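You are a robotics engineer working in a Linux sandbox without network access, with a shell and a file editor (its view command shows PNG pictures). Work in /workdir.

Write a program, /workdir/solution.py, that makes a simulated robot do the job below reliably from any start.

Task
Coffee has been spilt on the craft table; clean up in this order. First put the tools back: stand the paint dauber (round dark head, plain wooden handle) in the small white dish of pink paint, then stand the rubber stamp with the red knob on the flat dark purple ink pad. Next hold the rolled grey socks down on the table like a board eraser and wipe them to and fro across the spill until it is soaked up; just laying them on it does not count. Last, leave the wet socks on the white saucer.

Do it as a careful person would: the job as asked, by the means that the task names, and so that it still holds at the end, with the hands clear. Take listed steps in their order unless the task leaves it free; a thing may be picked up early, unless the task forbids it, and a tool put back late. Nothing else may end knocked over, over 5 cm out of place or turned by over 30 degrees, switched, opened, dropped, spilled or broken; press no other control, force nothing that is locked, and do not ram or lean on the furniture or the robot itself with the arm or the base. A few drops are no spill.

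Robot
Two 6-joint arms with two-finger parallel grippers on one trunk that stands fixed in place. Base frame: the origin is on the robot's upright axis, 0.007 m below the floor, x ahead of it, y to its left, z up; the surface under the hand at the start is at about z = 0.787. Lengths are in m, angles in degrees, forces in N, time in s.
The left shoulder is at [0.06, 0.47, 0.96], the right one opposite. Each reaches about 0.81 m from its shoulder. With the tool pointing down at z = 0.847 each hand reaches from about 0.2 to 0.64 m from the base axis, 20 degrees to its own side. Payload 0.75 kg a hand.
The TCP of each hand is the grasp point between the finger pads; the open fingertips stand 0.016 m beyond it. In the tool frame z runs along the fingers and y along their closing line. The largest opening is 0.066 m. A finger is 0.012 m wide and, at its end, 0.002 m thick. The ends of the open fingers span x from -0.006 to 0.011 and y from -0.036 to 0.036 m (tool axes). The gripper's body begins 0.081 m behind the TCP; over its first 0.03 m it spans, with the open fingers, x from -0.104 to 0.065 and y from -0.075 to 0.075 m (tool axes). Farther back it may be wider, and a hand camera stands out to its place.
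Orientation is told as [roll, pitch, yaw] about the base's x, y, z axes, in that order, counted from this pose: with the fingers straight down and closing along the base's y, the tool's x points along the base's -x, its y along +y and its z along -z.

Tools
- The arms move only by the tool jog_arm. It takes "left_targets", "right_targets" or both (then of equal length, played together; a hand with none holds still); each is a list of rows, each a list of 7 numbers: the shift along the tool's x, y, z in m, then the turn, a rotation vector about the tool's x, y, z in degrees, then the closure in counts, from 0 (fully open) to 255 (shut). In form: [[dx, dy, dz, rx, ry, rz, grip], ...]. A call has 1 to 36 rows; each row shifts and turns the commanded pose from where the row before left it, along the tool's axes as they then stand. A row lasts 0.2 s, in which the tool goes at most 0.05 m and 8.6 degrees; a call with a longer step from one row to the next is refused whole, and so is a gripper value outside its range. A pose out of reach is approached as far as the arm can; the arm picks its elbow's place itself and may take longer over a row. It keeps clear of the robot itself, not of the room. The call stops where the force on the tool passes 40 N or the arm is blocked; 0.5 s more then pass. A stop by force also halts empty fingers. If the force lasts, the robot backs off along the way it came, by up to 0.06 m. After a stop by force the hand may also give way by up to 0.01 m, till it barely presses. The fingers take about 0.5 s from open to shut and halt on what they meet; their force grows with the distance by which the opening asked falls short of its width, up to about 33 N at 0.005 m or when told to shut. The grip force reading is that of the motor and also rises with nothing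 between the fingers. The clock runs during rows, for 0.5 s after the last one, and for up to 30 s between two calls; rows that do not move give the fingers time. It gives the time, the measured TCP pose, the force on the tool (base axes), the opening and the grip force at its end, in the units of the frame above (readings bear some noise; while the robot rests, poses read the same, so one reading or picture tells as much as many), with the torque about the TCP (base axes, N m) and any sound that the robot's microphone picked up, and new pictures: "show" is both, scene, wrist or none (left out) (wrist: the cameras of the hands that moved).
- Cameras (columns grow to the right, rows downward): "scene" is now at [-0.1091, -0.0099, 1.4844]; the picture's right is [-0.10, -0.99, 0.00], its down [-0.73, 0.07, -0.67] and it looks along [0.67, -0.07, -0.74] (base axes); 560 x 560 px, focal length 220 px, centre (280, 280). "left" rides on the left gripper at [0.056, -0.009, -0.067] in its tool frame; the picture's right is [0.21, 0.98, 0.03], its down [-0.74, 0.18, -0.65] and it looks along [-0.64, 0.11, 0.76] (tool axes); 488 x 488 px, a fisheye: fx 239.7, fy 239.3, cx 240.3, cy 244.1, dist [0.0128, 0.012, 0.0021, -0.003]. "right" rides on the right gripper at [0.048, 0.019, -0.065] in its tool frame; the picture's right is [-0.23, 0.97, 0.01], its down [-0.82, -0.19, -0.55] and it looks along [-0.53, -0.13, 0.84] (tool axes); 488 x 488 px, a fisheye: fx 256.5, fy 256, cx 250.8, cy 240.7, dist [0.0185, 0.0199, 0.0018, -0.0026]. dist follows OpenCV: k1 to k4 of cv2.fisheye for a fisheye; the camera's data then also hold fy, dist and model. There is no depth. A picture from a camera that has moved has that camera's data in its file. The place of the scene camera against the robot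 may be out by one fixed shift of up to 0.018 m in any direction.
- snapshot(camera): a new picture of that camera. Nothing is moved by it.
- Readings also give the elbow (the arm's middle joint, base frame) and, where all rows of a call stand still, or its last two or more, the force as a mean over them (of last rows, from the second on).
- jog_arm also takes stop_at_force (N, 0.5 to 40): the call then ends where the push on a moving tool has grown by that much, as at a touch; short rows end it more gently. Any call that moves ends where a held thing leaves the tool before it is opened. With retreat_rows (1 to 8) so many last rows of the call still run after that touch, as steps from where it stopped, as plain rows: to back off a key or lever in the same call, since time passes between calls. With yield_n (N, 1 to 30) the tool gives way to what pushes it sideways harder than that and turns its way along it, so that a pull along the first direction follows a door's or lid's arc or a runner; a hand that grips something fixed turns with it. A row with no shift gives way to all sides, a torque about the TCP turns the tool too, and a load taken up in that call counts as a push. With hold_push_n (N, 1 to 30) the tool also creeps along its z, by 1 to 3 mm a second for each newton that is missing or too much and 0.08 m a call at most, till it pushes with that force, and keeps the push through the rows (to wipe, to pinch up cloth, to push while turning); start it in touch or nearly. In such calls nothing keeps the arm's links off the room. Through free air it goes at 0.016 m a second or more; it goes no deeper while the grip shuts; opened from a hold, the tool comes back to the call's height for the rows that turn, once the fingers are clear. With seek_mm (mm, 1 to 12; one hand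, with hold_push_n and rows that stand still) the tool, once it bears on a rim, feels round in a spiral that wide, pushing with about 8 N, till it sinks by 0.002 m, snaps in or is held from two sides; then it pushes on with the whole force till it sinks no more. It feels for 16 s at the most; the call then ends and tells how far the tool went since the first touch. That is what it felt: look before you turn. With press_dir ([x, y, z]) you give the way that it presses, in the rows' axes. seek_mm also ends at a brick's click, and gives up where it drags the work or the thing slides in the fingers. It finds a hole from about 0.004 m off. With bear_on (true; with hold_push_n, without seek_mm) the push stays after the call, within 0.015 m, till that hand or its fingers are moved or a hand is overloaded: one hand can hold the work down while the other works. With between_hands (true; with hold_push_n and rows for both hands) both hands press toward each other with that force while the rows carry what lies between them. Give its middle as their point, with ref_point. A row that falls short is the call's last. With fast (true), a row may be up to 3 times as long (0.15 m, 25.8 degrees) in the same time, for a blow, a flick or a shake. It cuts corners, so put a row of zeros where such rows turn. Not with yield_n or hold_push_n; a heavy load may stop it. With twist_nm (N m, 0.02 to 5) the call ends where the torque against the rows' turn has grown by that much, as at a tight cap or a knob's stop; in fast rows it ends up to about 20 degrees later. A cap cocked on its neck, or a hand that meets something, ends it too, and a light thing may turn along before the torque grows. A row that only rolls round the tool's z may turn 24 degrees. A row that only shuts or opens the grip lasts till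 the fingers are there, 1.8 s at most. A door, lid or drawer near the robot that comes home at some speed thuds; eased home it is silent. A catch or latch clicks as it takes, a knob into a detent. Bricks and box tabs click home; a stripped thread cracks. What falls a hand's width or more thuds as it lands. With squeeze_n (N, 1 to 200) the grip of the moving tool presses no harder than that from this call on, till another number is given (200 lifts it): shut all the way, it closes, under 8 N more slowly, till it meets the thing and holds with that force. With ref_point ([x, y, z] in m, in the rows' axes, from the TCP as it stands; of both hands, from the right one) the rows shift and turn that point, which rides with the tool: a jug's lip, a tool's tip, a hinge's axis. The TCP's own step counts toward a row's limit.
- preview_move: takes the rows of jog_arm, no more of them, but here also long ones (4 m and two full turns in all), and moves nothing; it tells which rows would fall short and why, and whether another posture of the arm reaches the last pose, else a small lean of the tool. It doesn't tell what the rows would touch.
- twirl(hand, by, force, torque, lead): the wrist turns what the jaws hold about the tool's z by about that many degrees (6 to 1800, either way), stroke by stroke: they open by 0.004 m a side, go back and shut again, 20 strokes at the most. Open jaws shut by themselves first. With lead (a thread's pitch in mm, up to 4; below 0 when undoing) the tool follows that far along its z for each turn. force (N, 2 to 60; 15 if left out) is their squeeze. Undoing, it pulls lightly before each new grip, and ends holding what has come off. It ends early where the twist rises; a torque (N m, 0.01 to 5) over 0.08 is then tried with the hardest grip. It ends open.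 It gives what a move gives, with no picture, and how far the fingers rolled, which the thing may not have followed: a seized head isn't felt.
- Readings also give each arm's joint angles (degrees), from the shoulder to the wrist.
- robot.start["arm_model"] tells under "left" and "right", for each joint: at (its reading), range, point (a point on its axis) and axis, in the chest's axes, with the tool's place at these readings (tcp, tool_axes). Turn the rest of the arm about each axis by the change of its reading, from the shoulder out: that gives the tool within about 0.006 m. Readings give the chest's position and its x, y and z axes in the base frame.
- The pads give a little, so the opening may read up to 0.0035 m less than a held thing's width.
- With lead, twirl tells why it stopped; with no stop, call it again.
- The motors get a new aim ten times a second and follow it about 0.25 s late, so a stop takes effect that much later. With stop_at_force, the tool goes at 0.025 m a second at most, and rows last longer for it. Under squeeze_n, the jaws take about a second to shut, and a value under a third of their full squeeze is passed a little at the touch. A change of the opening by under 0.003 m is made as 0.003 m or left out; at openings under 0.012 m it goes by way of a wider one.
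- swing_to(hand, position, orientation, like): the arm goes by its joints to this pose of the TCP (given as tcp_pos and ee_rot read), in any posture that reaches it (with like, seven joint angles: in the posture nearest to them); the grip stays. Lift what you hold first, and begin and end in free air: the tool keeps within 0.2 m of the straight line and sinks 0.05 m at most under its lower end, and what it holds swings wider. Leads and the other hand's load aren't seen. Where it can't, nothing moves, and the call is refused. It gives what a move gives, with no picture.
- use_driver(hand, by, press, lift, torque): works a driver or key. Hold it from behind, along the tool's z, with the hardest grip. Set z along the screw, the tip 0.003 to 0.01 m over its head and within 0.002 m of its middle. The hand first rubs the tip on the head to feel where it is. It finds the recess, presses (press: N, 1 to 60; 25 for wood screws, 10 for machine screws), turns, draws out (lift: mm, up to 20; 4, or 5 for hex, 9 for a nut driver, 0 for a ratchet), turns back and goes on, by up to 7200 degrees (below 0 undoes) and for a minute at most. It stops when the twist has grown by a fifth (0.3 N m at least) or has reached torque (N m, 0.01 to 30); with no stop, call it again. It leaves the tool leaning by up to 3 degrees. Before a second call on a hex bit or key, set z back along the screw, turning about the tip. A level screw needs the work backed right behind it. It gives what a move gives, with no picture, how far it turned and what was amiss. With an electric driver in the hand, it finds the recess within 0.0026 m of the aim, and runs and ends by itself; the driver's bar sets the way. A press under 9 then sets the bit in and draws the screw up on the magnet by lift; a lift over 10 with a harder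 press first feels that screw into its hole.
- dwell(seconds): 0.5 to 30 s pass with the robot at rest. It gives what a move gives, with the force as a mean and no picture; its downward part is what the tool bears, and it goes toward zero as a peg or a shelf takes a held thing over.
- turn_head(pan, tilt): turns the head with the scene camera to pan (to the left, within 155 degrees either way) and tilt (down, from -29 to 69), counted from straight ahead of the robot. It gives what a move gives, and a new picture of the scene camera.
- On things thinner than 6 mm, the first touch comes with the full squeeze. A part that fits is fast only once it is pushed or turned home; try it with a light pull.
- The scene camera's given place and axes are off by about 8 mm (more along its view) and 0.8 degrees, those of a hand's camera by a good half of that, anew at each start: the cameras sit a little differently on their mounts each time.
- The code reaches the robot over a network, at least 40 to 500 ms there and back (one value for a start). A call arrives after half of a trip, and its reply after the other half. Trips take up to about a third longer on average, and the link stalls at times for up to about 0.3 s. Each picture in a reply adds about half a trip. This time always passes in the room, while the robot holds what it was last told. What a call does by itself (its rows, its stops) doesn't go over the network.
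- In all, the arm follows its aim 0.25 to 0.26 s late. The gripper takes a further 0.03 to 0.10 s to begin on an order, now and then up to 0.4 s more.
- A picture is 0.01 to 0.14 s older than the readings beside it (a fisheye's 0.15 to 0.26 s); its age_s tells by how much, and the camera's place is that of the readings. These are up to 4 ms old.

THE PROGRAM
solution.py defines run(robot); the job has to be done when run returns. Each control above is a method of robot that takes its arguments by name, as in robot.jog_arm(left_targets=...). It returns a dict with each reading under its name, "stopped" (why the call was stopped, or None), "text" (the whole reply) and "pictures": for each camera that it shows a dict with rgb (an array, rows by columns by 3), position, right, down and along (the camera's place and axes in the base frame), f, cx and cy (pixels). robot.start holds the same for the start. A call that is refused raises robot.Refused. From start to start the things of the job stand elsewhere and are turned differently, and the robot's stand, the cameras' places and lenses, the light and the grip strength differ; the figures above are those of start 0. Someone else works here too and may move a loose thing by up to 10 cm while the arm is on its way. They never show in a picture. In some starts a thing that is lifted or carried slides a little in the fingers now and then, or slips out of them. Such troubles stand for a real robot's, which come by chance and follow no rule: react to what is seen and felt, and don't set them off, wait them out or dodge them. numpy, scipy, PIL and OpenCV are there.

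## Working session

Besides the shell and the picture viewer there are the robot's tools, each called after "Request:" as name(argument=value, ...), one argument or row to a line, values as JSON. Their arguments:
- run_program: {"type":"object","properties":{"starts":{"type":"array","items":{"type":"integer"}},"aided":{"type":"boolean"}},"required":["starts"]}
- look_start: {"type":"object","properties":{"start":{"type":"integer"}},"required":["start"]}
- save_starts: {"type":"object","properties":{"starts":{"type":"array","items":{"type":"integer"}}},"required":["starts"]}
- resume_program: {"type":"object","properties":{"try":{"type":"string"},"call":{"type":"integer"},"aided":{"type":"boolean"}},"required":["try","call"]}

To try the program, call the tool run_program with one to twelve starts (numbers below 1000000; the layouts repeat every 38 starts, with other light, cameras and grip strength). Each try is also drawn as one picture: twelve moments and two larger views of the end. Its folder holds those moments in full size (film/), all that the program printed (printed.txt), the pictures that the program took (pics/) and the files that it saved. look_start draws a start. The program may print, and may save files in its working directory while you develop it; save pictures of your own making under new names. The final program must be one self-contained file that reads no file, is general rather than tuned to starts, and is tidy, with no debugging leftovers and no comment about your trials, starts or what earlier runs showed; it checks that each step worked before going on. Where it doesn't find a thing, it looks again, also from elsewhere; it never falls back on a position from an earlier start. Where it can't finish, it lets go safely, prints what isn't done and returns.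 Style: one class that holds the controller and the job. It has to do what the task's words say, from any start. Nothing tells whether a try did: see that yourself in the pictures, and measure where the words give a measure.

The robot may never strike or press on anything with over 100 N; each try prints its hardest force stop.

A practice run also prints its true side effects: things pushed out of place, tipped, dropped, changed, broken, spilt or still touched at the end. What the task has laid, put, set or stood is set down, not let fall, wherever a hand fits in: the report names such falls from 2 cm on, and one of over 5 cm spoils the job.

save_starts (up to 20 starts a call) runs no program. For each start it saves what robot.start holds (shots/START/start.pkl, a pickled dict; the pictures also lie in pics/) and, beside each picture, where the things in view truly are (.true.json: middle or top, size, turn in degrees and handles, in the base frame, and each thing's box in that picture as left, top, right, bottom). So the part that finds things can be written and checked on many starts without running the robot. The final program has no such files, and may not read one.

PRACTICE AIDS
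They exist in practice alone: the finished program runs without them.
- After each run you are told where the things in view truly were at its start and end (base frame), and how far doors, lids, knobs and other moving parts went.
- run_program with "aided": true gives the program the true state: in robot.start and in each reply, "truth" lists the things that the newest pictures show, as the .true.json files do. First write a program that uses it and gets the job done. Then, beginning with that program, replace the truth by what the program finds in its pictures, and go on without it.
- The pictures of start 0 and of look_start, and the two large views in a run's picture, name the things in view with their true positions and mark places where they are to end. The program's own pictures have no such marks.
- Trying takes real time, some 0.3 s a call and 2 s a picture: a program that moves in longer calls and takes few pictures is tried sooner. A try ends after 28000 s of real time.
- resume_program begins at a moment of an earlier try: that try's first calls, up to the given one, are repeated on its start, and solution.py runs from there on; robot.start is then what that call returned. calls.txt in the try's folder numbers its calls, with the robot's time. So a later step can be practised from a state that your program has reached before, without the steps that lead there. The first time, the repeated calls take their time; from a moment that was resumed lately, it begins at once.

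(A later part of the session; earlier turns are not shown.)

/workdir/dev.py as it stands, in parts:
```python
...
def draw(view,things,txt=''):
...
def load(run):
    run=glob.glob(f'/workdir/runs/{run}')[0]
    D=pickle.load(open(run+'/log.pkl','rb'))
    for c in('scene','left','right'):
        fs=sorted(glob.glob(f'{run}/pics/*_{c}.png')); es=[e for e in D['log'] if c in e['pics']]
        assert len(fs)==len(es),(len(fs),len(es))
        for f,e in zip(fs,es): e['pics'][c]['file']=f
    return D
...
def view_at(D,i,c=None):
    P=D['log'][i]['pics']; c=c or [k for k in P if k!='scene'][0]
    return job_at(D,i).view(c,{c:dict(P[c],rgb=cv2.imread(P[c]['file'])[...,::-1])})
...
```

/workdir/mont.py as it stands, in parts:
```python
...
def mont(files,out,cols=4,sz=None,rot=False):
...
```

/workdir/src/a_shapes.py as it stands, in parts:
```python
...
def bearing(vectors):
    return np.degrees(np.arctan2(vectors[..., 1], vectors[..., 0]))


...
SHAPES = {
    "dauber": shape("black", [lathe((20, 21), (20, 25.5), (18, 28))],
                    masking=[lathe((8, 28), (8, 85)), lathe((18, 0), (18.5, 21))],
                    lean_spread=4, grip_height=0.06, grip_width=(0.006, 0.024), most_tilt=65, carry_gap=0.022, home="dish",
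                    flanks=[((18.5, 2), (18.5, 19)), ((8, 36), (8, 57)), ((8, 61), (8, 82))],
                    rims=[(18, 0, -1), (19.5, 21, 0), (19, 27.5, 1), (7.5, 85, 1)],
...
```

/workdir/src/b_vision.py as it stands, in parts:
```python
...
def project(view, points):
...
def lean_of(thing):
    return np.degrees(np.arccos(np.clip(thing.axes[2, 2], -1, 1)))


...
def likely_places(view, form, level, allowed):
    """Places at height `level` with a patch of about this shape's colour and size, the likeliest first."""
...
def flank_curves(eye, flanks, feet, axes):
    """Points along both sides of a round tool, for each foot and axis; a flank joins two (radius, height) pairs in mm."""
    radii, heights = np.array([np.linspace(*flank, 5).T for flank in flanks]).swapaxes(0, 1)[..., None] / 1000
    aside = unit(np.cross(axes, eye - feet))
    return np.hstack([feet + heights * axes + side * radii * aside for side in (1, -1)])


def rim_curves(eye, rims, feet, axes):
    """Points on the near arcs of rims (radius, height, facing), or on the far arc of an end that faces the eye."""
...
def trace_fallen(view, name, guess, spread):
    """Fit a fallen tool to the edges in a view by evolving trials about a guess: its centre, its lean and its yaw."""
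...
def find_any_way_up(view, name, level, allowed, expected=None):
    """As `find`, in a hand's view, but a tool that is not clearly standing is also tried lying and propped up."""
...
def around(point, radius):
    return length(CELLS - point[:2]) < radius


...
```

```bash
cd /workdir && cat src/b_vision.py
```

```text
# ---------------------------------------------------------------- cameras

FISHEYE_RIM = 1.09
FAIR_MATCH, GOOD_MATCH, SURE_MATCH, CLEAN_MATCH = 0.58, 0.7, 0.77, 0.9
OPEN_HALF = 0.033
# Corners of the +y finger, y counted from its pad: the two of its tip and the far ends of the edges that leave them.
FINGER = np.array([[-2.5, 0, 16], [7.4, 1.4, 16], [-19.9, 4.2, -40], [16.8, 16.4, -25]]) / 1000
FINGER_ROOT = np.array([[-6, 0, -5], [13, 0, -10], [-26, 5, -60], [22, 3, -60], [25, 30, -60], [0, 34, -60]]) / 1000


def white_balance(rgb):
    """Channel gains that make the large pale surfaces of a picture neutral."""
    pixels = cv2.blur(rgb, (5, 5))[::3, ::3].reshape(-1, 3).astype(float)
    tints = np.log(pixels[(pixels.min(1) > 70) & (pixels.max(1) < 245)])
    tints -= tints.mean(1, keepdims=True)
    cast = np.zeros(3)
    for width in (0.2, 0.12, 0.08):
        pale = tints[np.abs(tints - cast).max(1) < width]
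        if len(pale) > 50:
            cast = np.median(pale, 0)
    return np.exp(-cast)


def camera_of(picture):
    axes = np.array([picture["right"], picture["down"], picture["along"]], float).T
    return SimpleNamespace(rgb=np.ascontiguousarray(picture["rgb"], np.uint8), eye=np.array(picture["position"], float),
                           axes=spin(spin_of(axes)), centre=np.array([picture["cx"], picture["cy"]]),
                           focal=np.array([picture["f"], picture.get("fy", picture["f"])]),
                           lens=np.array(picture["dist"]) if picture.get("model") == "fisheye" else None)


def lens_stretch(view, angle):
    return np.polyval([*view.lens[::-1], 1], np.minimum(angle, 1.3) ** 2)


def project(view, points):
    local = (points - view.eye) @ view.axes
    if view.lens is None:
        flat = local[..., :2] / np.maximum(local[..., 2:], 0.01)
    else:
        angle = np.arctan2(length(local[..., :2]), local[..., 2])
        flat = unit(local[..., :2]) * (angle * lens_stretch(view, angle))[..., None]
    return flat * view.focal + view.centre


def pixel_rays(view):
    flat = (np.moveaxis(np.indices(view.rgb.shape[:2])[::-1], 0, -1) - view.centre) / view.focal
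    if view.lens is None:
        return unit(at_height(flat, 1.0)) @ view.axes.T
    angle = radius = length(flat)
    for _ in range(5):
        angle = radius / lens_stretch(view, angle)
    return at_height(unit(flat) * np.sin(angle)[..., None], np.cos(angle)) @ view.axes.T


def meet_level(view, rays, z):
    return view.eye + rays * ((z - view.eye[2]) / np.minimum(rays[..., 2:], -0.02))


def in_zone(points):
    return ((points[..., :2] > ZONE_LOW) & (points[..., :2] < ZONE_HIGH)).all(-1)


def sample(image, pixels):
    return ndimage.map_coordinates(image.astype(np.float32), [pixels[..., 1], pixels[..., 0]], order=1)


def mount_error(picture, tcp, tool):
    """Where a hand camera truly sits against its stated place (tool axes), from the edges of its open fingers."""
    view = camera_of(picture)
    view.eye, view.axes = tool.T @ (view.eye - tcp), tool.T @ view.axes
    brightness = cv2.GaussianBlur(view.rgb, (0, 0), 1).max(2) / 100
    edges = ((FINGER[0], FINGER[2], (0, -1, 0), 16), (FINGER[1], FINGER[3], (0.7, 0.7, 0), 16),
             (FINGER[0], FINGER[1] * (1, 0, 1), (0, -1, 0), 4))
    points = np.vstack([np.linspace(a, b, 2 * n + 1)[1::2] for a, b, _, n in edges]) + (0, OPEN_HALF, 0)
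    outward = np.vstack([[normal] * n for _, _, normal, n in edges])
    points, outward = (np.vstack([v, v * (1, -1, 1)]) for v in (points, outward))
    best = np.zeros(3)
    for count, step, width in ((9, 0.002, 0.0016), (3, 0.001, 0.001), (3, 0.0004, 0.0006)):
        trials = best + step * (np.indices([2 * count + 1] * 3).reshape(3, -1).T - count)
        outside, inside = (sample(brightness, project(view, points + side * outward - trials[:, None]))
                           for side in (width, -width))
        contrast = np.tanh(outside - inside).mean(1)
        best = trials[contrast.argmax()]
    return best, contrast.max()


def make_view(picture, gain, eye_shift):
    """A picture with its rays and its colours; brightness is counted in units of the table's."""
    view = camera_of(picture)
    view.eye = view.eye + eye_shift
    view.rays = pixel_rays(view)
    view.hidden = (view.rays @ view.axes[:, 2] < np.cos(FISHEYE_RIM)) & (view.lens is not None)
    rgb = cv2.GaussianBlur(view.rgb.astype(np.float32), (0, 0), 0.4 if view.lens is None else 0.9)
    hue, view.sat, value = cv2.split(cv2.cvtColor((rgb * gain / 255).astype(np.float32), cv2.COLOR_RGB2HSV))
    view.hue = wrap(hue)
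    wood = (view.hue > 22) & (view.hue < 50) & (view.sat > 0.25) & (view.sat < 0.56) & (value > 0.2)
    wood &= in_zone(meet_level(view, view.rays, ROUGH_TABLE_Z))
    view.wood_sat, level = (np.median(view.sat[wood]), np.percentile(value[wood], 60)) if wood.sum() > 200 else (0.43, 0.7)
    view.value = value / level
    view.masks = colour_masks(view)
    view.bare = np.minimum(view.masks["wood"] + view.masks["coffee"], 1)
    return view


def colour_masks(view):
    """How much each pixel has each colour, from 0 to 1."""
    hue, sat, value = view.hue, view.sat, view.value
    brown = ramp(hue, 2, 7) * ramp(hue, 52, 46)
    if view.lens is None:
        black = ramp(value * (1 + sat), 0.92, 0.62)
    else:
        black = ramp(value * (1 + sat), 0.72, 0.52) * ramp(value * (sat - 0.25), 0.06, 0.02)
    return {
        "black": black,
        "dark": ramp(value * (0.6 + sat), 0.55, 0.4),
        "tan": ramp(hue, -50, -40) * ramp(hue, 65, 55) * ramp(sat, 0.2, 0.28) * ramp(sat, 0.8, 0.72) * ramp(value, 0.3, 0.42),
        "red": ramp(hue, 12, 8) * ramp(hue, -19, -14) * ramp(sat, 0.4, 0.52) * ramp(value, 0.08, 0.16),
        "pink": ramp(hue, -2, -10) * ramp(hue, -65, -55) * ramp(sat, 0.22, 0.38) * ramp(value, 0.3, 0.45),
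        "purple": ramp(hue, -60, -75) * ramp(hue, -122, -114) * ramp(sat, 0.3, 0.42) * ramp(value, 0.08, 0.16),
        "grey": ramp(sat, 0.28, 0.16) * ramp(value, 0.1, 0.2) * ramp(value, 1.15, 1.0),
        "white": ramp(sat, 0.28, 0.18) * ramp(value, 0.6, 0.8),
        "coffee": brown * ramp(sat - view.wood_sat, 0.07, 0.15) * ramp(value, 0.2, 0.3),
        "wood": brown * ramp(hue, 17, 23) * ramp(np.abs(sat - view.wood_sat), 0.16, 0.1) * ramp(value, 0.35, 0.45),
    }


# ---------------------------------------------------------------- finding things

def outline(eye, part):
    """The outline of a convex part on a plane at unit distance from the eye, and that plane's axes."""
    ahead = unit(part.mean(0) - eye)
    frame = np.linalg.svd(ahead[None])[2][[1, 2, 0]]
    frame[2] = ahead
    flat = flatten(unit(part - eye), frame)
    return flat[cv2.convexHull(flat.astype(np.float32), returnPoints=False)[:, 0]], frame


def flatten(rays, frame):
    local = rays @ frame.T
    return local[:, :2] / np.maximum(local[:, 2:], 0.05)


def angle_outside(eye, part, rays):
    """By how much each ray misses a convex part; negative where it hits."""
    corners, frame = outline(eye, part)
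    normals = unit((np.roll(corners, -1, 0) - corners)[:, ::-1] * (1, -1))
    return (flatten(rays, frame) @ normals.T - (normals * corners).sum(1)).max(1)


def silhouette(view, parts, grow=0):
    """The pixels that convex parts (base frame) cover, widened by `grow` pixels."""
    image = np.zeros(view.hidden.shape, np.uint8)
    for part in parts:
        corners, frame = outline(view.eye, part)
        border = np.linspace(corners, np.roll(corners, -1, 0), 8, endpoint=False, axis=1).reshape(-1, 2)
        pixels = project(view, view.eye + at_height(border, 1.0) @ frame)
        cv2.fillPoly(image, [np.round(pixels).astype(np.int32)], 1)
    return cv2.dilate(image, cv2.getStructuringElement(cv2.MORPH_ELLIPSE, (2 * grow + 1,) * 2)) > 0


def thing_at(name, foot, axes, size=1.0, match=0.0, in_view=0.0):
    return SimpleNamespace(name=name, foot=np.array(foot, float), axes=axes, size=size, match=match, in_view=in_view)


def lean_of(thing):
    return np.degrees(np.arccos(np.clip(thing.axes[2, 2], -1, 1)))


def has_fallen(thing):
    return lean_of(thing) > 25


def point_of(thing, local):
    return thing.foot + np.asarray(local) @ thing.axes.T


def body_of(thing):
    return [point_of(thing, part * thing.size) for part in SHAPES[thing.name].body]


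def colour_gap(form, eye, rays):
    """Angle from each ray to the visible coloured region of a shape, all in the shape's own frame."""
    gap = np.min([angle_outside(eye, part, rays) for part in form.coloured], 0)
    for part in form.masking:
        if (part[:, 2].mean() - form.centre[2]) * (eye[2] - form.centre[2]) > 0:
            gap = np.maximum(gap, -angle_outside(eye, part, rays))
    if form.window is not None:
        gap = np.maximum(gap, angle_outside(eye, form.window, rays))
    return gap


def fit(view, guess, stages=(0.2, 0.07, 0.02)):
    """Move a guessed thing until its outline matches its colour in the view; `match` is their overlap, from 0 to 1."""
    form = SHAPES[guess.name]
    mask = view.masks[form.colour]
    height_spread, lean_spread = (0.0005, 0.3) if view.lens is None else (0.012, 8 if has_fallen(guess) else form.lean_spread)
    start = point_of(guess, form.centre)
    pixel = 1 / view.focal[0]
    spread = np.array([0.1, 0.1, height_spread, *np.radians([lean_spread] * 2), 1.0, form.size_spread, 0.5 * pixel])

    def unpack(x):
        x = x * spread
        return start + x[:3], spin([x[3], x[4], 0]) @ spin(x[5] * UP) @ guess.axes, np.exp(x[6]), x[7]

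    def gaps(x, rays):
        centre, axes, size, swell = unpack(x)
        return colour_gap(form, (view.eye - centre) @ axes / size + form.centre, rays @ axes) - swell

    def surroundings(x, count):
        towards = unpack(x)[0] - view.eye
        radius = np.arctan(form.extent / length(towards))
        rows, columns = np.nonzero(view.rays @ unit(towards) > np.cos(1.5 * radius + 2 * pixel))
        keep = np.random.default_rng(0).permutation(len(rows))[:count]
        index = rows[keep], columns[keep]
        return view.rays[index], mask[index], ~view.hidden[index], radius

    x = np.zeros(len(spread))
    for softness in stages:
        rays, seen, clear, radius = surroundings(x, int(150 / softness))
        soft = max(softness * radius, 0.6 * pixel)
        near = clear & (np.abs(gaps(x, rays)) < 3 * soft)
        if near.sum() < 12:
            return thing_at(guess.name, guess.foot, guess.axes)
        rays, seen, weight = rays[near], seen[near], 25 / np.sqrt(near.sum())
        x = least_squares(lambda x: np.r_[weight * (0.5 - 0.5 * np.tanh(gaps(x, rays) / soft) - seen), x], x,
                          x_scale="jac", ftol=2e-3, max_nfev=12).x
    centre, axes, size, _ = unpack(x)
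    rays, seen, clear, radius = surroundings(x, 4000)
    gap = gaps(x, rays)
    inside, seen = gap < 0, (seen > 0.5) & (gap < 0.3 * radius + pixel)
    overlap = (inside & seen & clear).sum() / max(((inside | seen) & clear).sum(), 0.25 * inside.sum(), 1)
    in_view = (inside & clear).sum() / max(inside.sum(), 1)
    return thing_at(guess.name, centre - axes @ form.centre * size, axes, size, overlap, in_view)


def from_above(view, image, z):
    """An image laid onto the table's grid at height z; zero where the camera does not see."""
    return sample(image * ~view.hidden, project(view, at_height(CELLS, z)))


def likely_places(view, form, level, allowed):
    """Places at height `level` with a patch of about this shape's colour and size, the likeliest first."""
    patches = from_above(view, view.masks[form.colour], level + form.centre[2])
    width = 0.55 * form.extent / CELL
    response = ndimage.gaussian_filter(patches, width) - ndimage.gaussian_filter(patches, 1.8 * width)
    peaks = allowed & (response > 0.04) & (response == ndimage.maximum_filter(response, int(3 * width)))
    response *= 0.05 + ndimage.gaussian_filter(from_above(view, view.bare, level), 3 * width) ** 2
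    return list(at_height(CELLS[peaks], level)[np.argsort(-response[peaks])[:6]])


def bare_around(view, thing):
    """How much of the ring around a thing is bare or wet table."""
    form = SHAPES[thing.name]
    centre = point_of(thing, form.centre)
    off_centre = length(view.rays - unit(centre - view.eye)) * length(centre - view.eye) / form.extent
    ring = (off_centre > 1.2) & (off_centre < 1.9) & ~view.hidden
    return view.bare[ring].mean() if ring.any() else 0.0


def find(view, name, level, allowed, expected=None):
    """The best match for a thing that rests at height `level` on one of the allowed cells, or None."""
    form = SHAPES[name]
    guesses = [thing_at(name, place, turn("z", yaw)) for place in likely_places(view, form, level, allowed)
               for yaw in ([0] if form.is_round else [0, 60, 120])] + ([expected] if expected else [])

    def merit(thing):
        return thing.match + 0.4 * bare_around(view, thing)

    guesses.sort(key=lambda guess: -merit(fit(view, guess, stages=(0.2,))))
    found = [fit(view, guess) for guess in guesses[:2]]
    return max((thing for thing in found if thing.match > FAIR_MATCH), key=merit, default=None)


def edge_colours(view):
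    """A picture's colours on a scale on which a shadow's edge counts little."""
    colours = np.log(cv2.GaussianBlur(view.rgb.astype(np.float32), (0, 0), 1) + 15)
    return colours - 0.85 * colours.mean(2, keepdims=True)


def flank_curves(eye, flanks, feet, axes):
    """Points along both sides of a round tool, for each foot and axis; a flank joins two (radius, height) pairs in mm."""
    radii, heights = np.array([np.linspace(*flank, 5).T for flank in flanks]).swapaxes(0, 1)[..., None] / 1000
    aside = unit(np.cross(axes, eye - feet))
    return np.hstack([feet + heights * axes + side * radii * aside for side in (1, -1)])


def rim_curves(eye, rims, feet, axes):
    """Points on the near arcs of rims (radius, height, facing), or on the far arc of an end that faces the eye."""
    radii, heights, facing = np.array(rims).T[..., None, None] / 1000
    aside = unit(np.cross(axes, eye - feet))
    faces_eye = facing * (((eye - feet) * axes).sum(-1, keepdims=True) - heights) > 0
    arc = np.linspace(-1, 1, 5)[:, None] + np.pi * faces_eye
    return feet + heights * axes + radii * (np.cos(arc) * np.cross(aside, axes) + np.sin(arc) * aside)


def edge_match(view, colours, form, feet, axes, width):
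    """From 0 to 1 for each foot and axis: how well a tool's outline lies on edges and its bands have their colours."""
    def index(pixels):
        return tuple(np.clip(np.round(pixels).astype(int), 0, len(colours) - 1).T[::-1])

    pose = feet[:, None, None], axes[:, None, None]
    pixels = project(view, np.hstack([flank_curves(view.eye, form.flanks, *pose), rim_curves(view.eye, form.rims, *pose)]))
    across = width * unit(np.gradient(pixels, axis=2))[..., ::-1] * (1, -1)
    one, other = index(pixels + across), index(pixels - across)
    clear, change = ~(view.hidden[one] | view.hidden[other]), length(colours[one] - colours[other])
    match = np.where(clear, change ** 2 / (change ** 2 + 0.035 ** 2), 0.55).mean((0, 1))
    for colour, bands in form.bands.items():
        on_band = index(project(view, rim_curves(view.eye, bands, *pose)))
        match *= 0.4 + 0.6 * np.where(view.hidden[on_band], 0.7, view.masks[colour][on_band]).mean((0, 1))
    return match * ramp((unit(feet - view.eye) * axes).sum(-1), 1.1, 0.88), clear.mean((0, 1))


def trace_fallen(view, name, guess, spread):
    """Fit a fallen tool to the edges in a view by evolving trials about a guess: its centre, its lean and its yaw."""
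    form, colours, random = SHAPES[name], edge_colours(view), np.random.default_rng(0)
    trials = guess + spread * random.uniform(-1, 1, (12000, 5))
    for blur in np.geomspace(0.005, 0.0004, 16):
        frames = turn("yz", trials[:, 3:])
        feet = trials[:, :3] - frames @ form.centre
        width = 1.6 + 0.6 * blur * view.focal[0] / length(guess[:3] - view.eye)
        match, in_view = edge_match(view, colours, form, feet, frames[..., 2], width)
        order = np.argsort(100 * (trials[:, 2] - guess[2]) ** 2 + ramp(trials[:, 3], 105, 200) - match)
        base, one, other = trials[order[random.integers(0, 50, (3, 1000))]]
        trials = base + random.uniform(0, 1, (1000, 1)) ** 2 * (one - other)
        trials += blur * random.normal(size=trials.shape) * (0.4, 0.4, 0.3, 700, 700)
    best = order[0]
    return thing_at(name, feet[best], frames[best], 1.0, match[best], in_view[best])


def find_any_way_up(view, name, level, allowed, expected=None):
    """As `find`, in a hand's view, but a tool that is not clearly standing is also tried lying and propped up."""
    was_fallen = expected is not None and has_fallen(expected)
    standing = find(view, name, level, allowed, None if was_fallen else expected)
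    if name not in TOOLS or standing and standing.match > CLEAN_MATCH:
        return standing
    form = SHAPES[name]
    places = likely_places(view, form, level + 0.027 - form.centre[2], allowed)[:3]
    found = [trace_fallen(view, name, np.r_[place[:2], level + 0.022, 80, 0], (0.025, 0.025, 0.008, 28, 180)) for place in places]
    found += [refit(view, expected)] if was_fallen else []
    found = [thing for thing in found if has_fallen(thing)] + ([standing] if standing and lean_of(standing) < 18 else [])
    return max((thing for thing in found if thing.match > SURE_MATCH), key=lambda thing: thing.match, default=None)


def refit(view, thing):
    if has_fallen(thing):
        guess = np.r_[point_of(thing, SHAPES[thing.name].centre), lean_of(thing), bearing(thing.axes[:, 2])]
        return trace_fallen(view, thing.name, guess, (0.015, 0.015, 0.01, 10, 15))
    return fit(view, thing)


def hide_behind(view, front, name, grow):
    """Blank out where `front` may cover the named thing, but not where that thing's colour shows all the same."""
    view.hidden |= silhouette(view, body_of(front), grow) & (view.masks[SHAPES[name].colour] < 0.5)


def around(point, radius):
    return length(CELLS - point[:2]) < radius


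def footprint(part):
    """The cells of the table under a convex part."""
    cells = np.zeros(CELLS.shape[:2], np.uint8)
    corners = np.round((part[:, :2] - ZONE_LOW) / CELL).astype(np.int32)[:, ::-1].copy()
    return cv2.fillConvexPoly(cells, cv2.convexHull(corners), 1) > 0


def distance_from(cells):
    return ndimage.distance_transform_edt(~cells) * CELL if cells.any() else np.ones(cells.shape)


def largest_patch(cells):
    labels, count = ndimage.label(cells)
    return labels == 1 + np.bincount(labels.ravel())[1:].argmax() if count else cells
```

```bash
cd /workdir && cat build.sh debug_tail.py exp3.py ed.py summ.py tr.py dev.py; ls runs
```

```text
#!/bin/bash
# ./build.sh [extra files appended]
cd /workdir && cat src/[a-z]_*.py "$@" > solution.py && python3 -c "import ast;ast.parse(open('solution.py').read())" && wc -l solution.py


# ================= development only
def run(robot):
    import pickle, time, traceback
    np.set_printoptions(precision=3, suppress=True, linewidth=220)
    TN = {'dauber':'paint dauber','stamp':'rubber stamp','socks':'rolled socks','dish':'dish of pink paint','pad':'ink pad','saucer':'saucer'}
    out = open('trace.txt', 'w'); log = []; truth = {}; depth = [0]; maps = []
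    def say(*a): print(' ' * depth[0], *a, file=out, flush=True)
    def note(r, what):
        for t in r.get('truth', []):
            if not (t['name'] == 'rubber stamp' and t['centre'][1] < -.6): truth[t['name']] = t
        log.append(dict(what=what, r={k: v for k, v in r.items() if k not in ('pictures', 'truth')}, truth=dict(truth),
                        pics={c: {k: v for k, v in p.items() if k != 'rgb'} for c, p in (r.get('pictures') or {}).items()}))
    class Proxy:
        start = robot.start; Refused = robot.Refused
        def __getattr__(s, n):
            def call(**kw):
                r = getattr(robot, n)(**kw); note(r, n)
                extra = [l for l in r['text'].split('\n') if not l.startswith(('left_','right_','chest','head','time','right joints','left joints','stops so far','stopped in'))]
                if n != 'snapshot' and (r['stopped'] or extra): say('!!', len(log) - 1, n, r['stopped'], extra)
                return r
            return call
    note(robot.start, 'start')
    job = TableCleaner(Proxy())
    def fmt(x):
        if isinstance(x, SimpleNamespace) and hasattr(x, 'foot'):
            t = truth.get(TN[x.name]); e = ''
            if t: e = f" err {((x.foot - [*t['centre'][:2], t['foot_top_z'][0]]) * 1000).round()} truetilt {t['tilt']}"
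            return f"<{x.name} {x.foot} m{x.match:.2f} v{x.in_view:.2f} lean {lean_of(x):.0f} yaw {bearing(x.axes[:, 0]):.0f}{e}>"
        if isinstance(x, (SimpleNamespace, dict)): return '.'
        if isinstance(x, np.ndarray): return str(x) if x.size < 7 else f'arr{x.shape}'
        if isinstance(x, (list, tuple)): return '(' + ' '.join(map(fmt, x)) + ')'
        return str(x)
    def trace(name, enter):
        f = getattr(job, name)
        def g(*a, **k):
            if enter: say(f"#{len(log) - 1} t{job.reading['time']} > {name}", *map(fmt, a))
            depth[0] += 1
            try: r = f(*a, **k)
            except Exception as e: say('xx', name, repr(e)); raise
            finally: depth[0] -= 1
            if name == 'follow':
                h = a[0]; arm = job.arms[h]
                say(f"#{len(log) - 1} {h[0]} to {arm.goal} miss {((job.pose(h) - arm.goal)[:3] * 1000).round(1)} play {arm.play.round(1)} bias {arm.bias.round(2)} F{length(np.array(job.reading[h + '_ft_force'])):.0f} op {job.opening(h)}")
            elif name == 'update_things':
                say(f"#{len(log) - 1} scene", *[f"{n[:3]}:{s}" + (f"{job.things[n].match:.2f}" if s in ('there', 'moved') else '') for n, s in r.items()]); [say('    ', fmt(job.things[n])) for n, s in r.items() if s == 'moved']
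            elif name == 'update_table':
                say('wet', job.wet.sum(), 'of', job.spill.sum()); maps.append((len(log) - 1, job.wet, job.spill, job.clutter, job.free, dict(job.things)))
            elif name == 'plan_strokes':
                say('strokes', fmt(r)); maps.append((len(log) - 1, [s.copy() for s in r]))
            elif name == 'check_hold': say(f'#{len(log) - 1} held', fmt(job.held_thing()), 'tilt', round(job.held.tilt), job.held.foot)
            elif not enter: say(f"#{len(log) - 1} {name} =", fmt(r))
            return r
        setattr(job, name, g)
    for n in 'survey pick deliver wipe lower_to_touch let_go set_grip search_with_hands put_by'.split():
        if hasattr(job, n): trace(n, True)
    for n in 'follow update_things update_table sight sight_again plan_pick plan_strokes check_hold'.split(): trace(n, False)
    try:
        globals().get('EXPERIMENT', lambda j, say, truth: j.run())(job, say, truth)
    except Exception:
        traceback.print_exc(); say(traceback.format_exc())
    finally:
        say('mounts', {h: a.mount for h, a in job.arms.items()}, 'cpu', time.process_time(), 'time', job.reading['time'])
        pickle.dump(dict(log=log, maps=maps, gains=job.gains, mounts={h: a.mount for h, a in job.arms.items()}), open('log.pkl', 'wb'))


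def EXPERIMENT(job, say, truth):
    rng = np.random.default_rng(int(abs(job.robot.start['left_tcp_pos'][0]) * 1e4))
    carry, todo = job.carry, {'dauber', 'stamp'}
    def bad_carry(goal, show='none'):
        if job.held.name not in todo: return carry(goal, show)
        todo.discard(job.held.name); h = job.held.hand; arm = job.arms[h]
        mid = job.resting_pose((job.pose(h)[:2] + goal[:2]) / 2) + 0.025 * RISE
        carry(mid)
        for _ in range(200):
            p = mid + (0, 0, -0.02, rng.uniform(-130, 130), rng.choice([-60, 60]))
            if strain(h, p) < NEVER and -45 < p[4] < 65: break
            mid[:2] -= 0.002 * unit(mid[:2] - SHOULDERS[h][:2])
        job.move(h, p + 0.04 * RISE, p)
        say('TOPPLE', p)
        held, job.held = job.held, None
        job.set_grip(h, OPEN); job.move(h, p + 0.08 * RISE, mid + 0.06 * RISE)
        job.held = held
        job.set_grip(h, SHUT)
    job.carry = bad_carry
    pick = job.pick
    def no_socks(name):
        if name == 'socks': raise StopIteration
        pick(name)
    job.pick = no_socks
    try: job.run()
    except StopIteration: print('tools done')
import re
def sub(f,old,new,n=1):
    p='/workdir/src/'+{'a':'a_shapes.py','b':'b_vision.py','c':'c_arms.py','d':'d_job.py'}[f]; s=open(p).read()
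    assert s.count(old)>=1 and (n==0 or s.count(old)==n),(s.count(old),old)
    open(p,'w').write(s.replace(old,new))
def put(f,name,new):
    """replace a whole def"""
    p='/workdir/src/'+{'a':'a_shapes.py','b':'b_vision.py','c':'c_arms.py','d':'d_job.py'}[f]; s=open(p).read()
    m=re.search(r'^( *)def '+name+r'\(.*\n(?:(?:\1 .*|)\n)*',s,re.M); assert m,name
    body=m.group(0); tail=body[len(body.rstrip('\n')):]
    open(p,'w').write(s[:m.start()]+(new.strip('\n')+tail if new else '')+s[m.end():])
from dev import *
import re,os
for run in sorted(glob.glob(f'/workdir/runs/{sys.argv[1]}*'),key=lambda r:(r.split('_')[0],int(r.split('start')[1]))):
    D=pickle.load(open(run+'/log.pkl','rb')); T=open(run+'/trace.txt').read()
    low={}
    for n,m in re.findall(r'sight\w* = <(\w+) .*? m([\d.]+)',T): low[n[:3]]=min(low.get(n[:3],9),float(m))
    sl={}
    for n,m in re.findall(r'(\w\w\w):(?:there|moved)([\d.]+)',T): sl[n]=min(sl.get(n,9),float(m))
    o=f"{os.path.basename(run)} t{D['log'][-1]['r'].get('time') or D['log'][-2]['r'].get('time')} picks {''.join(x[:2]+' ' for x in re.findall(r'> pick (.+)',T))}wet {[int(x) for x in re.findall(r'wet (.+) of',T) if int(x)<700]} Fmax {max(map(int,re.findall(r' F([0-9]+) op',T)))} lowhand { {k:v for k,v in low.items() if v<.85} } lowscene { {k:v for k,v in sl.items() if v<.75} } gone {re.findall(r'(...):gone',T)}"
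    tr=D['log'][-1]['truth']
    if tr:
        first={}
        for e in D['log']:
            for k,v in e['truth'].items(): first.setdefault(k,v)
        C=lambda t,n:np.array(t[TN[n]]['centre'][:2])
        o+=' off '+str([int(length(C(tr,n)-C(tr,SHAPES[n].home))*1000) for n in ERRANDS])+' pushed '+str({k:int(length(np.subtract(v['centre'],first[k]['centre']))*1000) for k,v in tr.items() if k in('dish of pink paint','ink pad','saucer','label maker') and length(np.subtract(v['centre'],first[k]['centre']))>.0025})
    print(o)
    L=[re.sub(r'RuntimeError|; the commanded pose.*?one|\(the readings are.*?\)','',l.strip())[:130] for l in T.split('\n') if re.match(r' *(!!|Traceback)| {2}xx',l) and "None ['stops so far" not in l]
    for l in L[:6]: print('    ',l)
    if len(L)>6: print('     ...',len(L))
import sys,re,pickle,glob
# tr.py run from to [name]: compact trace with the true pose of a thing
run=glob.glob('/workdir/runs/'+sys.argv[1])[0]; a,b=int(sys.argv[2]),int(sys.argv[3]); D=pickle.load(open(run+'/log.pkl','rb'))
TN={'d':'paint dauber','s':'rubber stamp','k':'rolled socks'}; n=TN.get(sys.argv[4]) if len(sys.argv)>4 else None; brief=len(sys.argv)>5
i=0; last=None
for l in open(run+'/trace.txt'):
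    m=re.search(r'(?:#|!! )(\d+)',l); i=int(m[1]) if m else i
    if not a<=i<=b or re.match(r' {3,}xx',l) or 'set_grip' in l or '1.05' in l or l.strip().startswith('wet') and n!=TN['k']: continue
    l=re.sub(r'play \[.*?\] bias \[.*?\] |RuntimeError|\(the readings.*| truetilt \d+','',l.strip()); l=re.sub(r'(\d\d+|[1-9])\.\d{3}',r'\1',l); l=re.sub(r' +',' ',l).replace('[ ','[').replace('0.','.').replace(':there',':')
    ch=''
    if n and n in D['log'][i]['truth']:
        t=D['log'][i]['truth'][n]; cur=f" T{t['centre']} {t['tilt']}".replace('0.','.').replace(',','')
        if cur!=last: ch=last=cur
    if brief and ' miss ' in l and not ch: continue
    print(l[:150]+ch)
import glob,pickle,json,time,sys
from mont import mont
for f in sorted(glob.glob('/workdir/src/[a-z]_*.py')): exec(compile(open(f).read(),f,'exec'))
np.set_printoptions(precision=3,suppress=True,linewidth=200)
TN={'dauber':'paint dauber','stamp':'rubber stamp','socks':'rolled socks','dish':'dish of pink paint','pad':'ink pad','saucer':'saucer'}
def rpose(r,h): return np.array(r[h+'_tcp_pos']),turn('xyz',r[h+'_ee_rot'])@np.diag([-1.,1,-1])
def shot(s):
    d=pickle.load(open(f'/workdir/shots/{s}/start.pkl','rb')); th={}
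    for c in['scene','left','right']:
        for t in json.load(open(f'/workdir/shots/{s}/pics/000_{c}.true.json'))['things']:
            if not(t['name']=='rubber stamp' and t['centre'][1]<-.6): th[t['name']]=t
    return d,{k:th[v] for k,v in TN.items()}
def draw(view,things,txt=''):
    im=view.rgb[...,::-1].copy()
    im[view.hidden]=im[view.hidden]*.7+(60,0,0)
    for t in things:
        if t is None: continue
        F=SHAPES[t.name]
        for parts,col in[([*F.masking]+([F.window] if F.window is not None else []),(255,255,0)),(F.coloured,(0,255,0))]:
            m=silhouette(view,[point_of(t,p*t.size) for p in parts]).astype(np.uint8)
            cv2.drawContours(im,cv2.findContours(m,cv2.RETR_LIST,cv2.CHAIN_APPROX_NONE)[0],-1,col,1)
    if view.lens is not None: im=im[::-1,::-1].copy()
    cv2.putText(im,txt,(3,16),0,.55,(255,255,255),2)
    return im
def lean(t): return np.degrees(np.arccos(np.clip(t.axes[2,2],-1,1)))
class _R: Refused=KeyError
def load(run):
    run=glob.glob(f'/workdir/runs/{run}')[0]
    D=pickle.load(open(run+'/log.pkl','rb'))
    for c in('scene','left','right'):
        fs=sorted(glob.glob(f'{run}/pics/*_{c}.png')); es=[e for e in D['log'] if c in e['pics']]
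        assert len(fs)==len(es),(len(fs),len(es))
        for f,e in zip(fs,es): e['pics'][c]['file']=f
    return D
def job_at(D,i):
    r=_R(); r.start=[e['r'] for e in D['log'][:i+1] if 'right_tcp_pos' in e['r']][-1]
    j=TableCleaner(r); j.gains=D['gains']
    for h in SIDES: j.arms[h].mount=D['mounts'][h]
    return j
def view_at(D,i,c=None):
    P=D['log'][i]['pics']; c=c or [k for k in P if k!='scene'][0]
    return job_at(D,i).view(c,{c:dict(P[c],rgb=cv2.imread(P[c]['file'])[...,::-1])})
def true_at(D,i,n):
    T=D['log'][i]['truth'][TN[n]]
    return thing_at(n,[*T['centre'][:2],T['foot_top_z'][0]],turn('z',T['yaw']+90*(n=='socks')))
def map_pic(m,strokes=()):
    _,wet,spill,clutter,free,things=m
    im=np.zeros((*wet.shape,3),np.uint8); im[free]=(120,170,200); im[spill]=(150,200,150); im[clutter]=(90,90,90); im[wet]=(20,40,160)
    for t in things.values():
        for p in body_of(t): im[footprint(p)&~ndimage.binary_erosion(footprint(p))]=(255,255,0)
    im=cv2.resize(im,None,fx=6,fy=6,interpolation=cv2.INTER_NEAREST)
    for s in strokes: cv2.polylines(im,[((s[:,:2]-ZONE_LOW)/CELL*6+3)[:,::-1].astype(np.int32)],False,(255,0,255),1)
    return im[::-1,::-1][:,int(.25/CELL*6):int(.95/CELL*6)].copy()
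def crop(D,i,p,r=70,c='scene'):
    v=view_at(D,i,c); x,y=project(v,np.array(p,float)).astype(int)
    return cv2.resize(v.rgb[max(y-r,0):y+r,max(x-r,0):x+r,::-1],(560,560),interpolation=cv2.INTER_CUBIC)
002_start0
003_start2
004_start10
004_start2
004_start6
005_start0
005_start1
005_start14
005_start19
005_start4
005_start7
006_start0
006_start3
006_start5
007_start0
007_start3
007_start5
```

```bash
cd /workdir && cat runs/007_start0/printed.txt | head -20; python3 tr.py 007_start0 14 60 d b
```

```text
dauber: it slipped out of the fingers
dauber: the hand's camera does not show the dauber where it was expected
dauber: the hand's camera does not show the dauber where it was expected
dauber: the dauber was not found
dauber: the dauber was not found
Not done: the dauber not on the dish; the stamp not on the pad; the socks not on the saucer; the coffee not soaked up
#14 t48.1 > let_go T[.337 -.001 .807] 90
xx deliver ('it slipped out of the fingers')
#15 t49.7 > survey
#17 scene dau:moved.94 sta:.87 soc:.92 dis:.97 pad:.97 sau:.99
<dauber [.265 .04 .779] m.94 v1.00 lean 0 yaw -9 err [-72. 41. -4.]>
#17 t54.7 > pick dauber
#17 plan_pick = (left [.208 .032 .845 -4 35. ])
#18 scene dau:hidden sta:.85 soc:.93 dis:.98 pad:.98 sau:.99
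xx pick ("the hand's camera does not show the dauber where it was expected")
#18 t62.0 > survey
#20 scene dau:moved.94 sta:.88 soc:.93 dis:.97 pad:.99 sau:.99
<dauber [.26 .178 .779] m.94 v1.00 lean 0 yaw 2 err [-77. 179. -4.]>
#20 t69.0 > pick dauber
#20 plan_pick = (left [.203 .171 .845 4 3. ])
#21 scene dau:hidden sta:.90 soc:.93 dis:.97 pad:.98 sau:hidden
xx pick ("the hand's camera does not show the dauber where it was expected")
#21 t75.4 > survey
#23 scene dau:.98 sta:.90 soc:.93 dis:.97 pad:.99 sau:.99
#23 t81.3 > search_with_hands dauber
#31 t117.5 > pick dauber
xx pick LookupError('the dauber was not found')
#31 t117.5 > survey
#32 scene dau:.99 sta:.90 soc:.93 dis:.97 pad:.97 sau:.99
#32 t117.5 > search_with_hands dauber
#40 t153.4 > pick dauber
xx pick LookupError('the dauber was not found')
mounts {'right': array([.001, .003, -.001]), 'left': array([.004, -. , -. ])} cpu 36428637 time 153.4
```

View /workdir/start0/pics/000_scene.png

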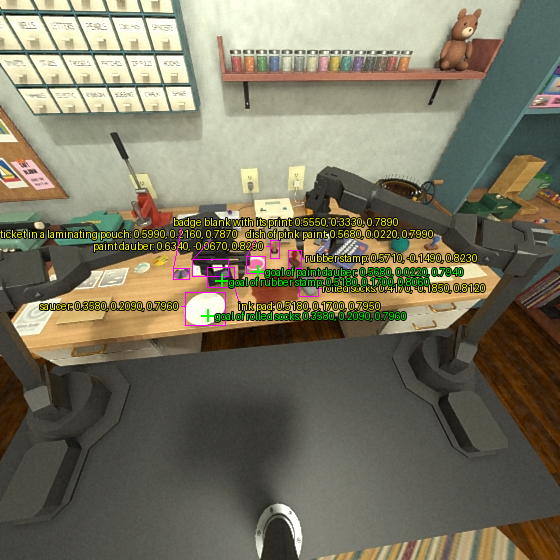

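```bash
cd /workdir && cat mont.py && cat > t14.py <<'E'
from dev import *
D=load('007_start0')
ims=[]
for i in range(17,31):
    e=D['log'][i]
    hs=[c for c in e['pics'] if c!='scene']
    if not hs: continue
    for c in hs:
        v=view_at(D,i,c); T=e['truth']['paint dauber']
        t=find_any_way_up(v,'dauber',0.787,around(np.array(T['centre']),0.2))
        print(i,c,e['r'][c+'_tcp_pos'],T['centre'],None if t is None else (t.foot,t.match,t.in_view,lean_of(t)))
        im=draw(v,[t],str(i)); ims.append(im)
mont(ims[:8],4,'v/a.png') if 0 else cv2.imwrite('v/a.png',np.vstack([np.hstack([cv2.resize(x,(366,366)) for x in ims[k:k+4]]) for k in (0,4)]))
E
python3 t14.py
```

```text
import cv2,numpy as np,sys
def mont(files,out,cols=4,sz=None,rot=False):
    ims=[]
    for f in files:
        im=cv2.imread(f) if isinstance(f,str) else f
        if rot: im=im[::-1,::-1].copy()
        if isinstance(sz,int): sz=(sz,sz)
        if sz: im=cv2.resize(im,sz,interpolation=cv2.INTER_AREA if im.shape[1]>sz[0] else cv2.INTER_CUBIC)
        ims.append(im)
    while len(ims)%cols: ims.append(np.zeros_like(ims[0]))
    cv2.imwrite(out,np.vstack([np.hstack(ims[i:i+cols]) for i in range(0,len(ims),cols)]))
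if __name__=='__main__':
    mont([f'shots/{s}/pics/000_right.png' for s in range(12)],'v/r.png',rot=True)
    mont([f'shots/{s}/pics/000_left.png' for s in range(12)],'v/l.png',rot=True)
    mont([f'shots/{s}/pics/000_scene.png' for s in (0,3,7,10,15,19)],'v/s.png',cols=3)
18 left [0.1722, 0.036, 0.9264] [0.337, -0.001, 0.807] None
21 left [0.1715, 0.1699, 0.9241] [0.337, -0.001, 0.807] None
24 left [0.2471, 0.1959, 0.9399] [0.337, -0.001, 0.807] (array([ 0.409, -0.091,  0.794]), np.float64(0.7900405526161194), np.float64(1.0), np.float64(63.53013529844319))
25 left [0.3172, 0.1635, 0.9391] [0.337, -0.001, 0.807] (array([ 0.421, -0.115,  0.795]), np.float64(0.806837797164917), np.float64(0.96), np.float64(61.67612549731081))
26 left [0.3119, 0.3093, 0.9432] [0.337, -0.001, 0.807] None
27 left [0.322, 0.0192, 0.9346] [0.337, -0.001, 0.807] None
28 left [0.5032, 0.1594, 0.9389] [0.337, -0.001, 0.807] None
29 left [0.3106, 0.45, 0.9433] [0.337, -0.001, 0.807] None
30 left [0.5007, 0.3097, 0.9363] [0.337, -0.001, 0.807] None
```

View /workdir/v/a.png

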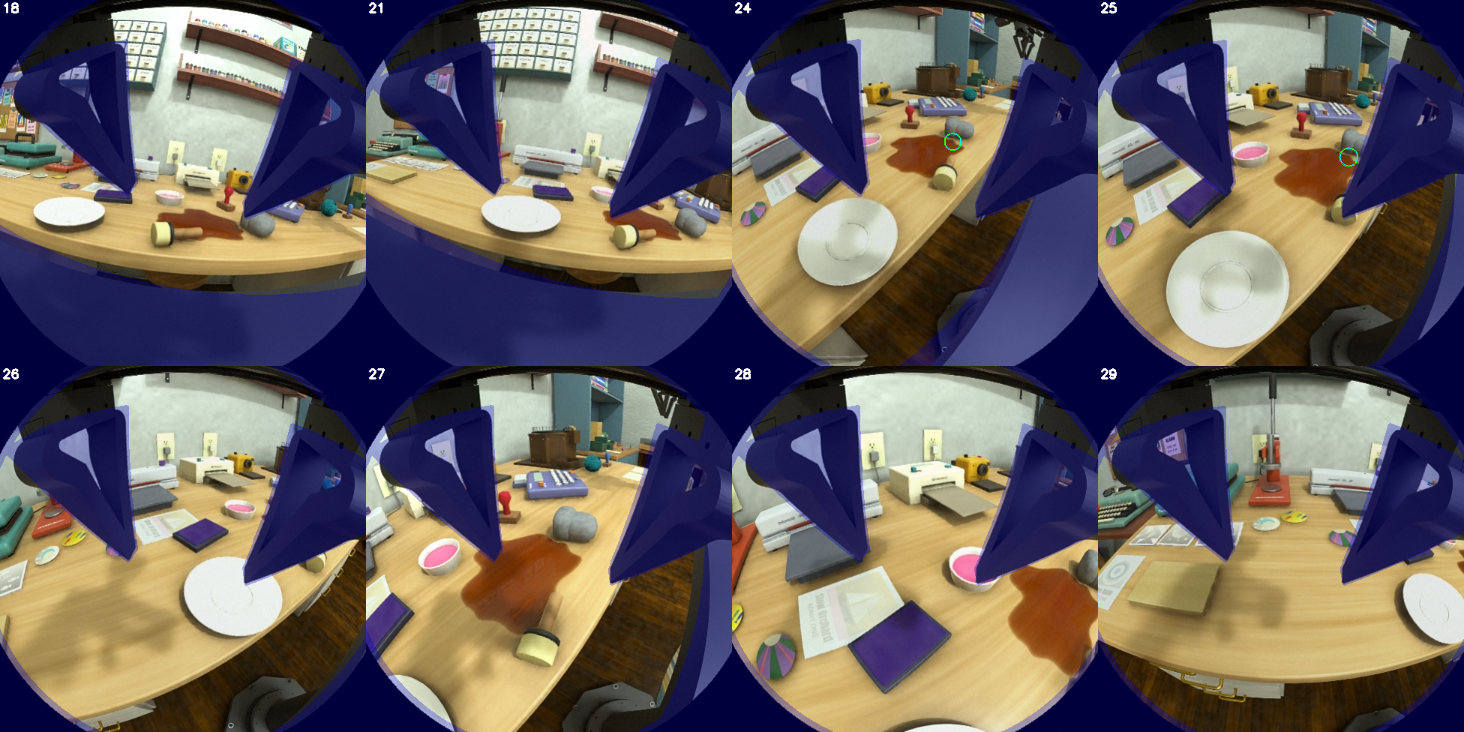

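```bash
cd /workdir && cat > t14.py <<'E'
from dev import *
D=load('007_start0')
ims=[]
form=SHAPES['dauber']
for i in (27,18,21,24):
    e=D['log'][i]
    v=view_at(D,i); T=e['truth']['paint dauber']; level=.787
    pl=likely_places(v, form, level + 0.027 - form.centre[2], around(np.array(T['centre']),0.2))
    print(i,np.array(pl))
    ts=[trace_fallen(v,'dauber', np.r_[p[:2], level + 0.022, 80, 0], (0.025, 0.025, 0.008, 28, 180)) for p in pl[:3]]
    for t in ts: print('  ',t.foot,t.match,lean_of(t),bearing(t.axes[:,2]))
    t=max(ts,key=lambda t:t.match)
    x,y=project(v,np.array(T['centre'])).astype(int); r=60
    im=v.rgb[...,::-1].copy()
    big=cv2.resize(im[y-r:y+r,x-r:x+r],None,fx=4,fy=4,interpolation=cv2.INTER_CUBIC)
    pose=t.foot[None,None,None],t.axes[None,None,None,:,2]
    for p in project(v,np.hstack([flank_curves(v.eye,form.flanks,*pose),rim_curves(v.eye,form.rims,*pose)])).reshape(-1,2):
        cv2.circle(big,tuple(((p-(x-r,y-r)+.5)*4).astype(int)),1,(255,0,0),-1)
    m=np.dstack([v.masks['black'],v.masks['tan'],v.masks['dark']])*255
    ims+= [big[::-1,::-1],cv2.resize(m[y-r:y+r,x-r:x+r].astype(np.uint8),None,fx=4,fy=4)[::-1,::-1]]
mont(ims,'v/a.png',4,360)
E
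python3 t14.py
```

```text
27 [[ 0.18  -0.1    0.79 ]
 [ 0.41  -0.13   0.79 ]
 [ 0.44   0.15   0.79 ]
 [ 0.325  0.025  0.79 ]
 [ 0.43   0.175  0.79 ]
 [ 0.18  -0.04   0.79 ]]
   [ 0.206 -0.122  0.794] 0.525673508644104 62.69073539392495 -173.9101940152915
   [ 0.417 -0.128  0.785] 0.7296304106712341 51.40941597551741 123.74516220597768
   [0.464 0.158 0.811] 0.5462198257446289 87.2627632172059 -70.39613988049727
18 [[ 0.37  -0.085  0.79 ]
 [ 0.385  0.16   0.79 ]
 [ 0.375  0.19   0.79 ]
 [ 0.28   0.165  0.79 ]
 [ 0.31   0.05   0.79 ]
 [ 0.435 -0.17   0.79 ]]
   [ 0.398 -0.09   0.798] 0.6695455312728882 81.25060786997803 147.82601198990386
   [0.457 0.169 0.805] 0.5626629590988159 100.05901928487047 161.3370137937713
   [0.453 0.167 0.806] 0.5575165152549744 98.8049955723686 162.5366948139894
21 [[ 0.38  -0.055  0.79 ]
 [ 0.435 -0.16   0.79 ]
 [ 0.48  -0.09   0.79 ]
 [ 0.325  0.06   0.79 ]
 [ 0.22   0.065  0.79 ]
 [ 0.215 -0.02   0.79 ]]
   [ 0.407 -0.067  0.791] 0.7197233438491821 75.93556120808204 140.99984850462425
   [ 0.418 -0.103  0.807] 0.5748637914657593 94.07516958443283 -78.26653346493589
   [ 0.415 -0.086  0.818] 0.6161596775054932 104.78387789185555 60.96337709853246
24 [[ 0.41  -0.095  0.79 ]
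 [ 0.25   0.09   0.79 ]
 [ 0.18  -0.01   0.79 ]]
   [ 0.409 -0.091  0.794] 0.7900405526161194 63.53013529844319 121.44647378668178
   [0.243 0.087 0.798] 0.5875606536865234 44.227610315301575 18.762969412885596
   [0.157 0.001 0.814] 0.4984225928783417 104.08282087294084 -9.149040536032983
```

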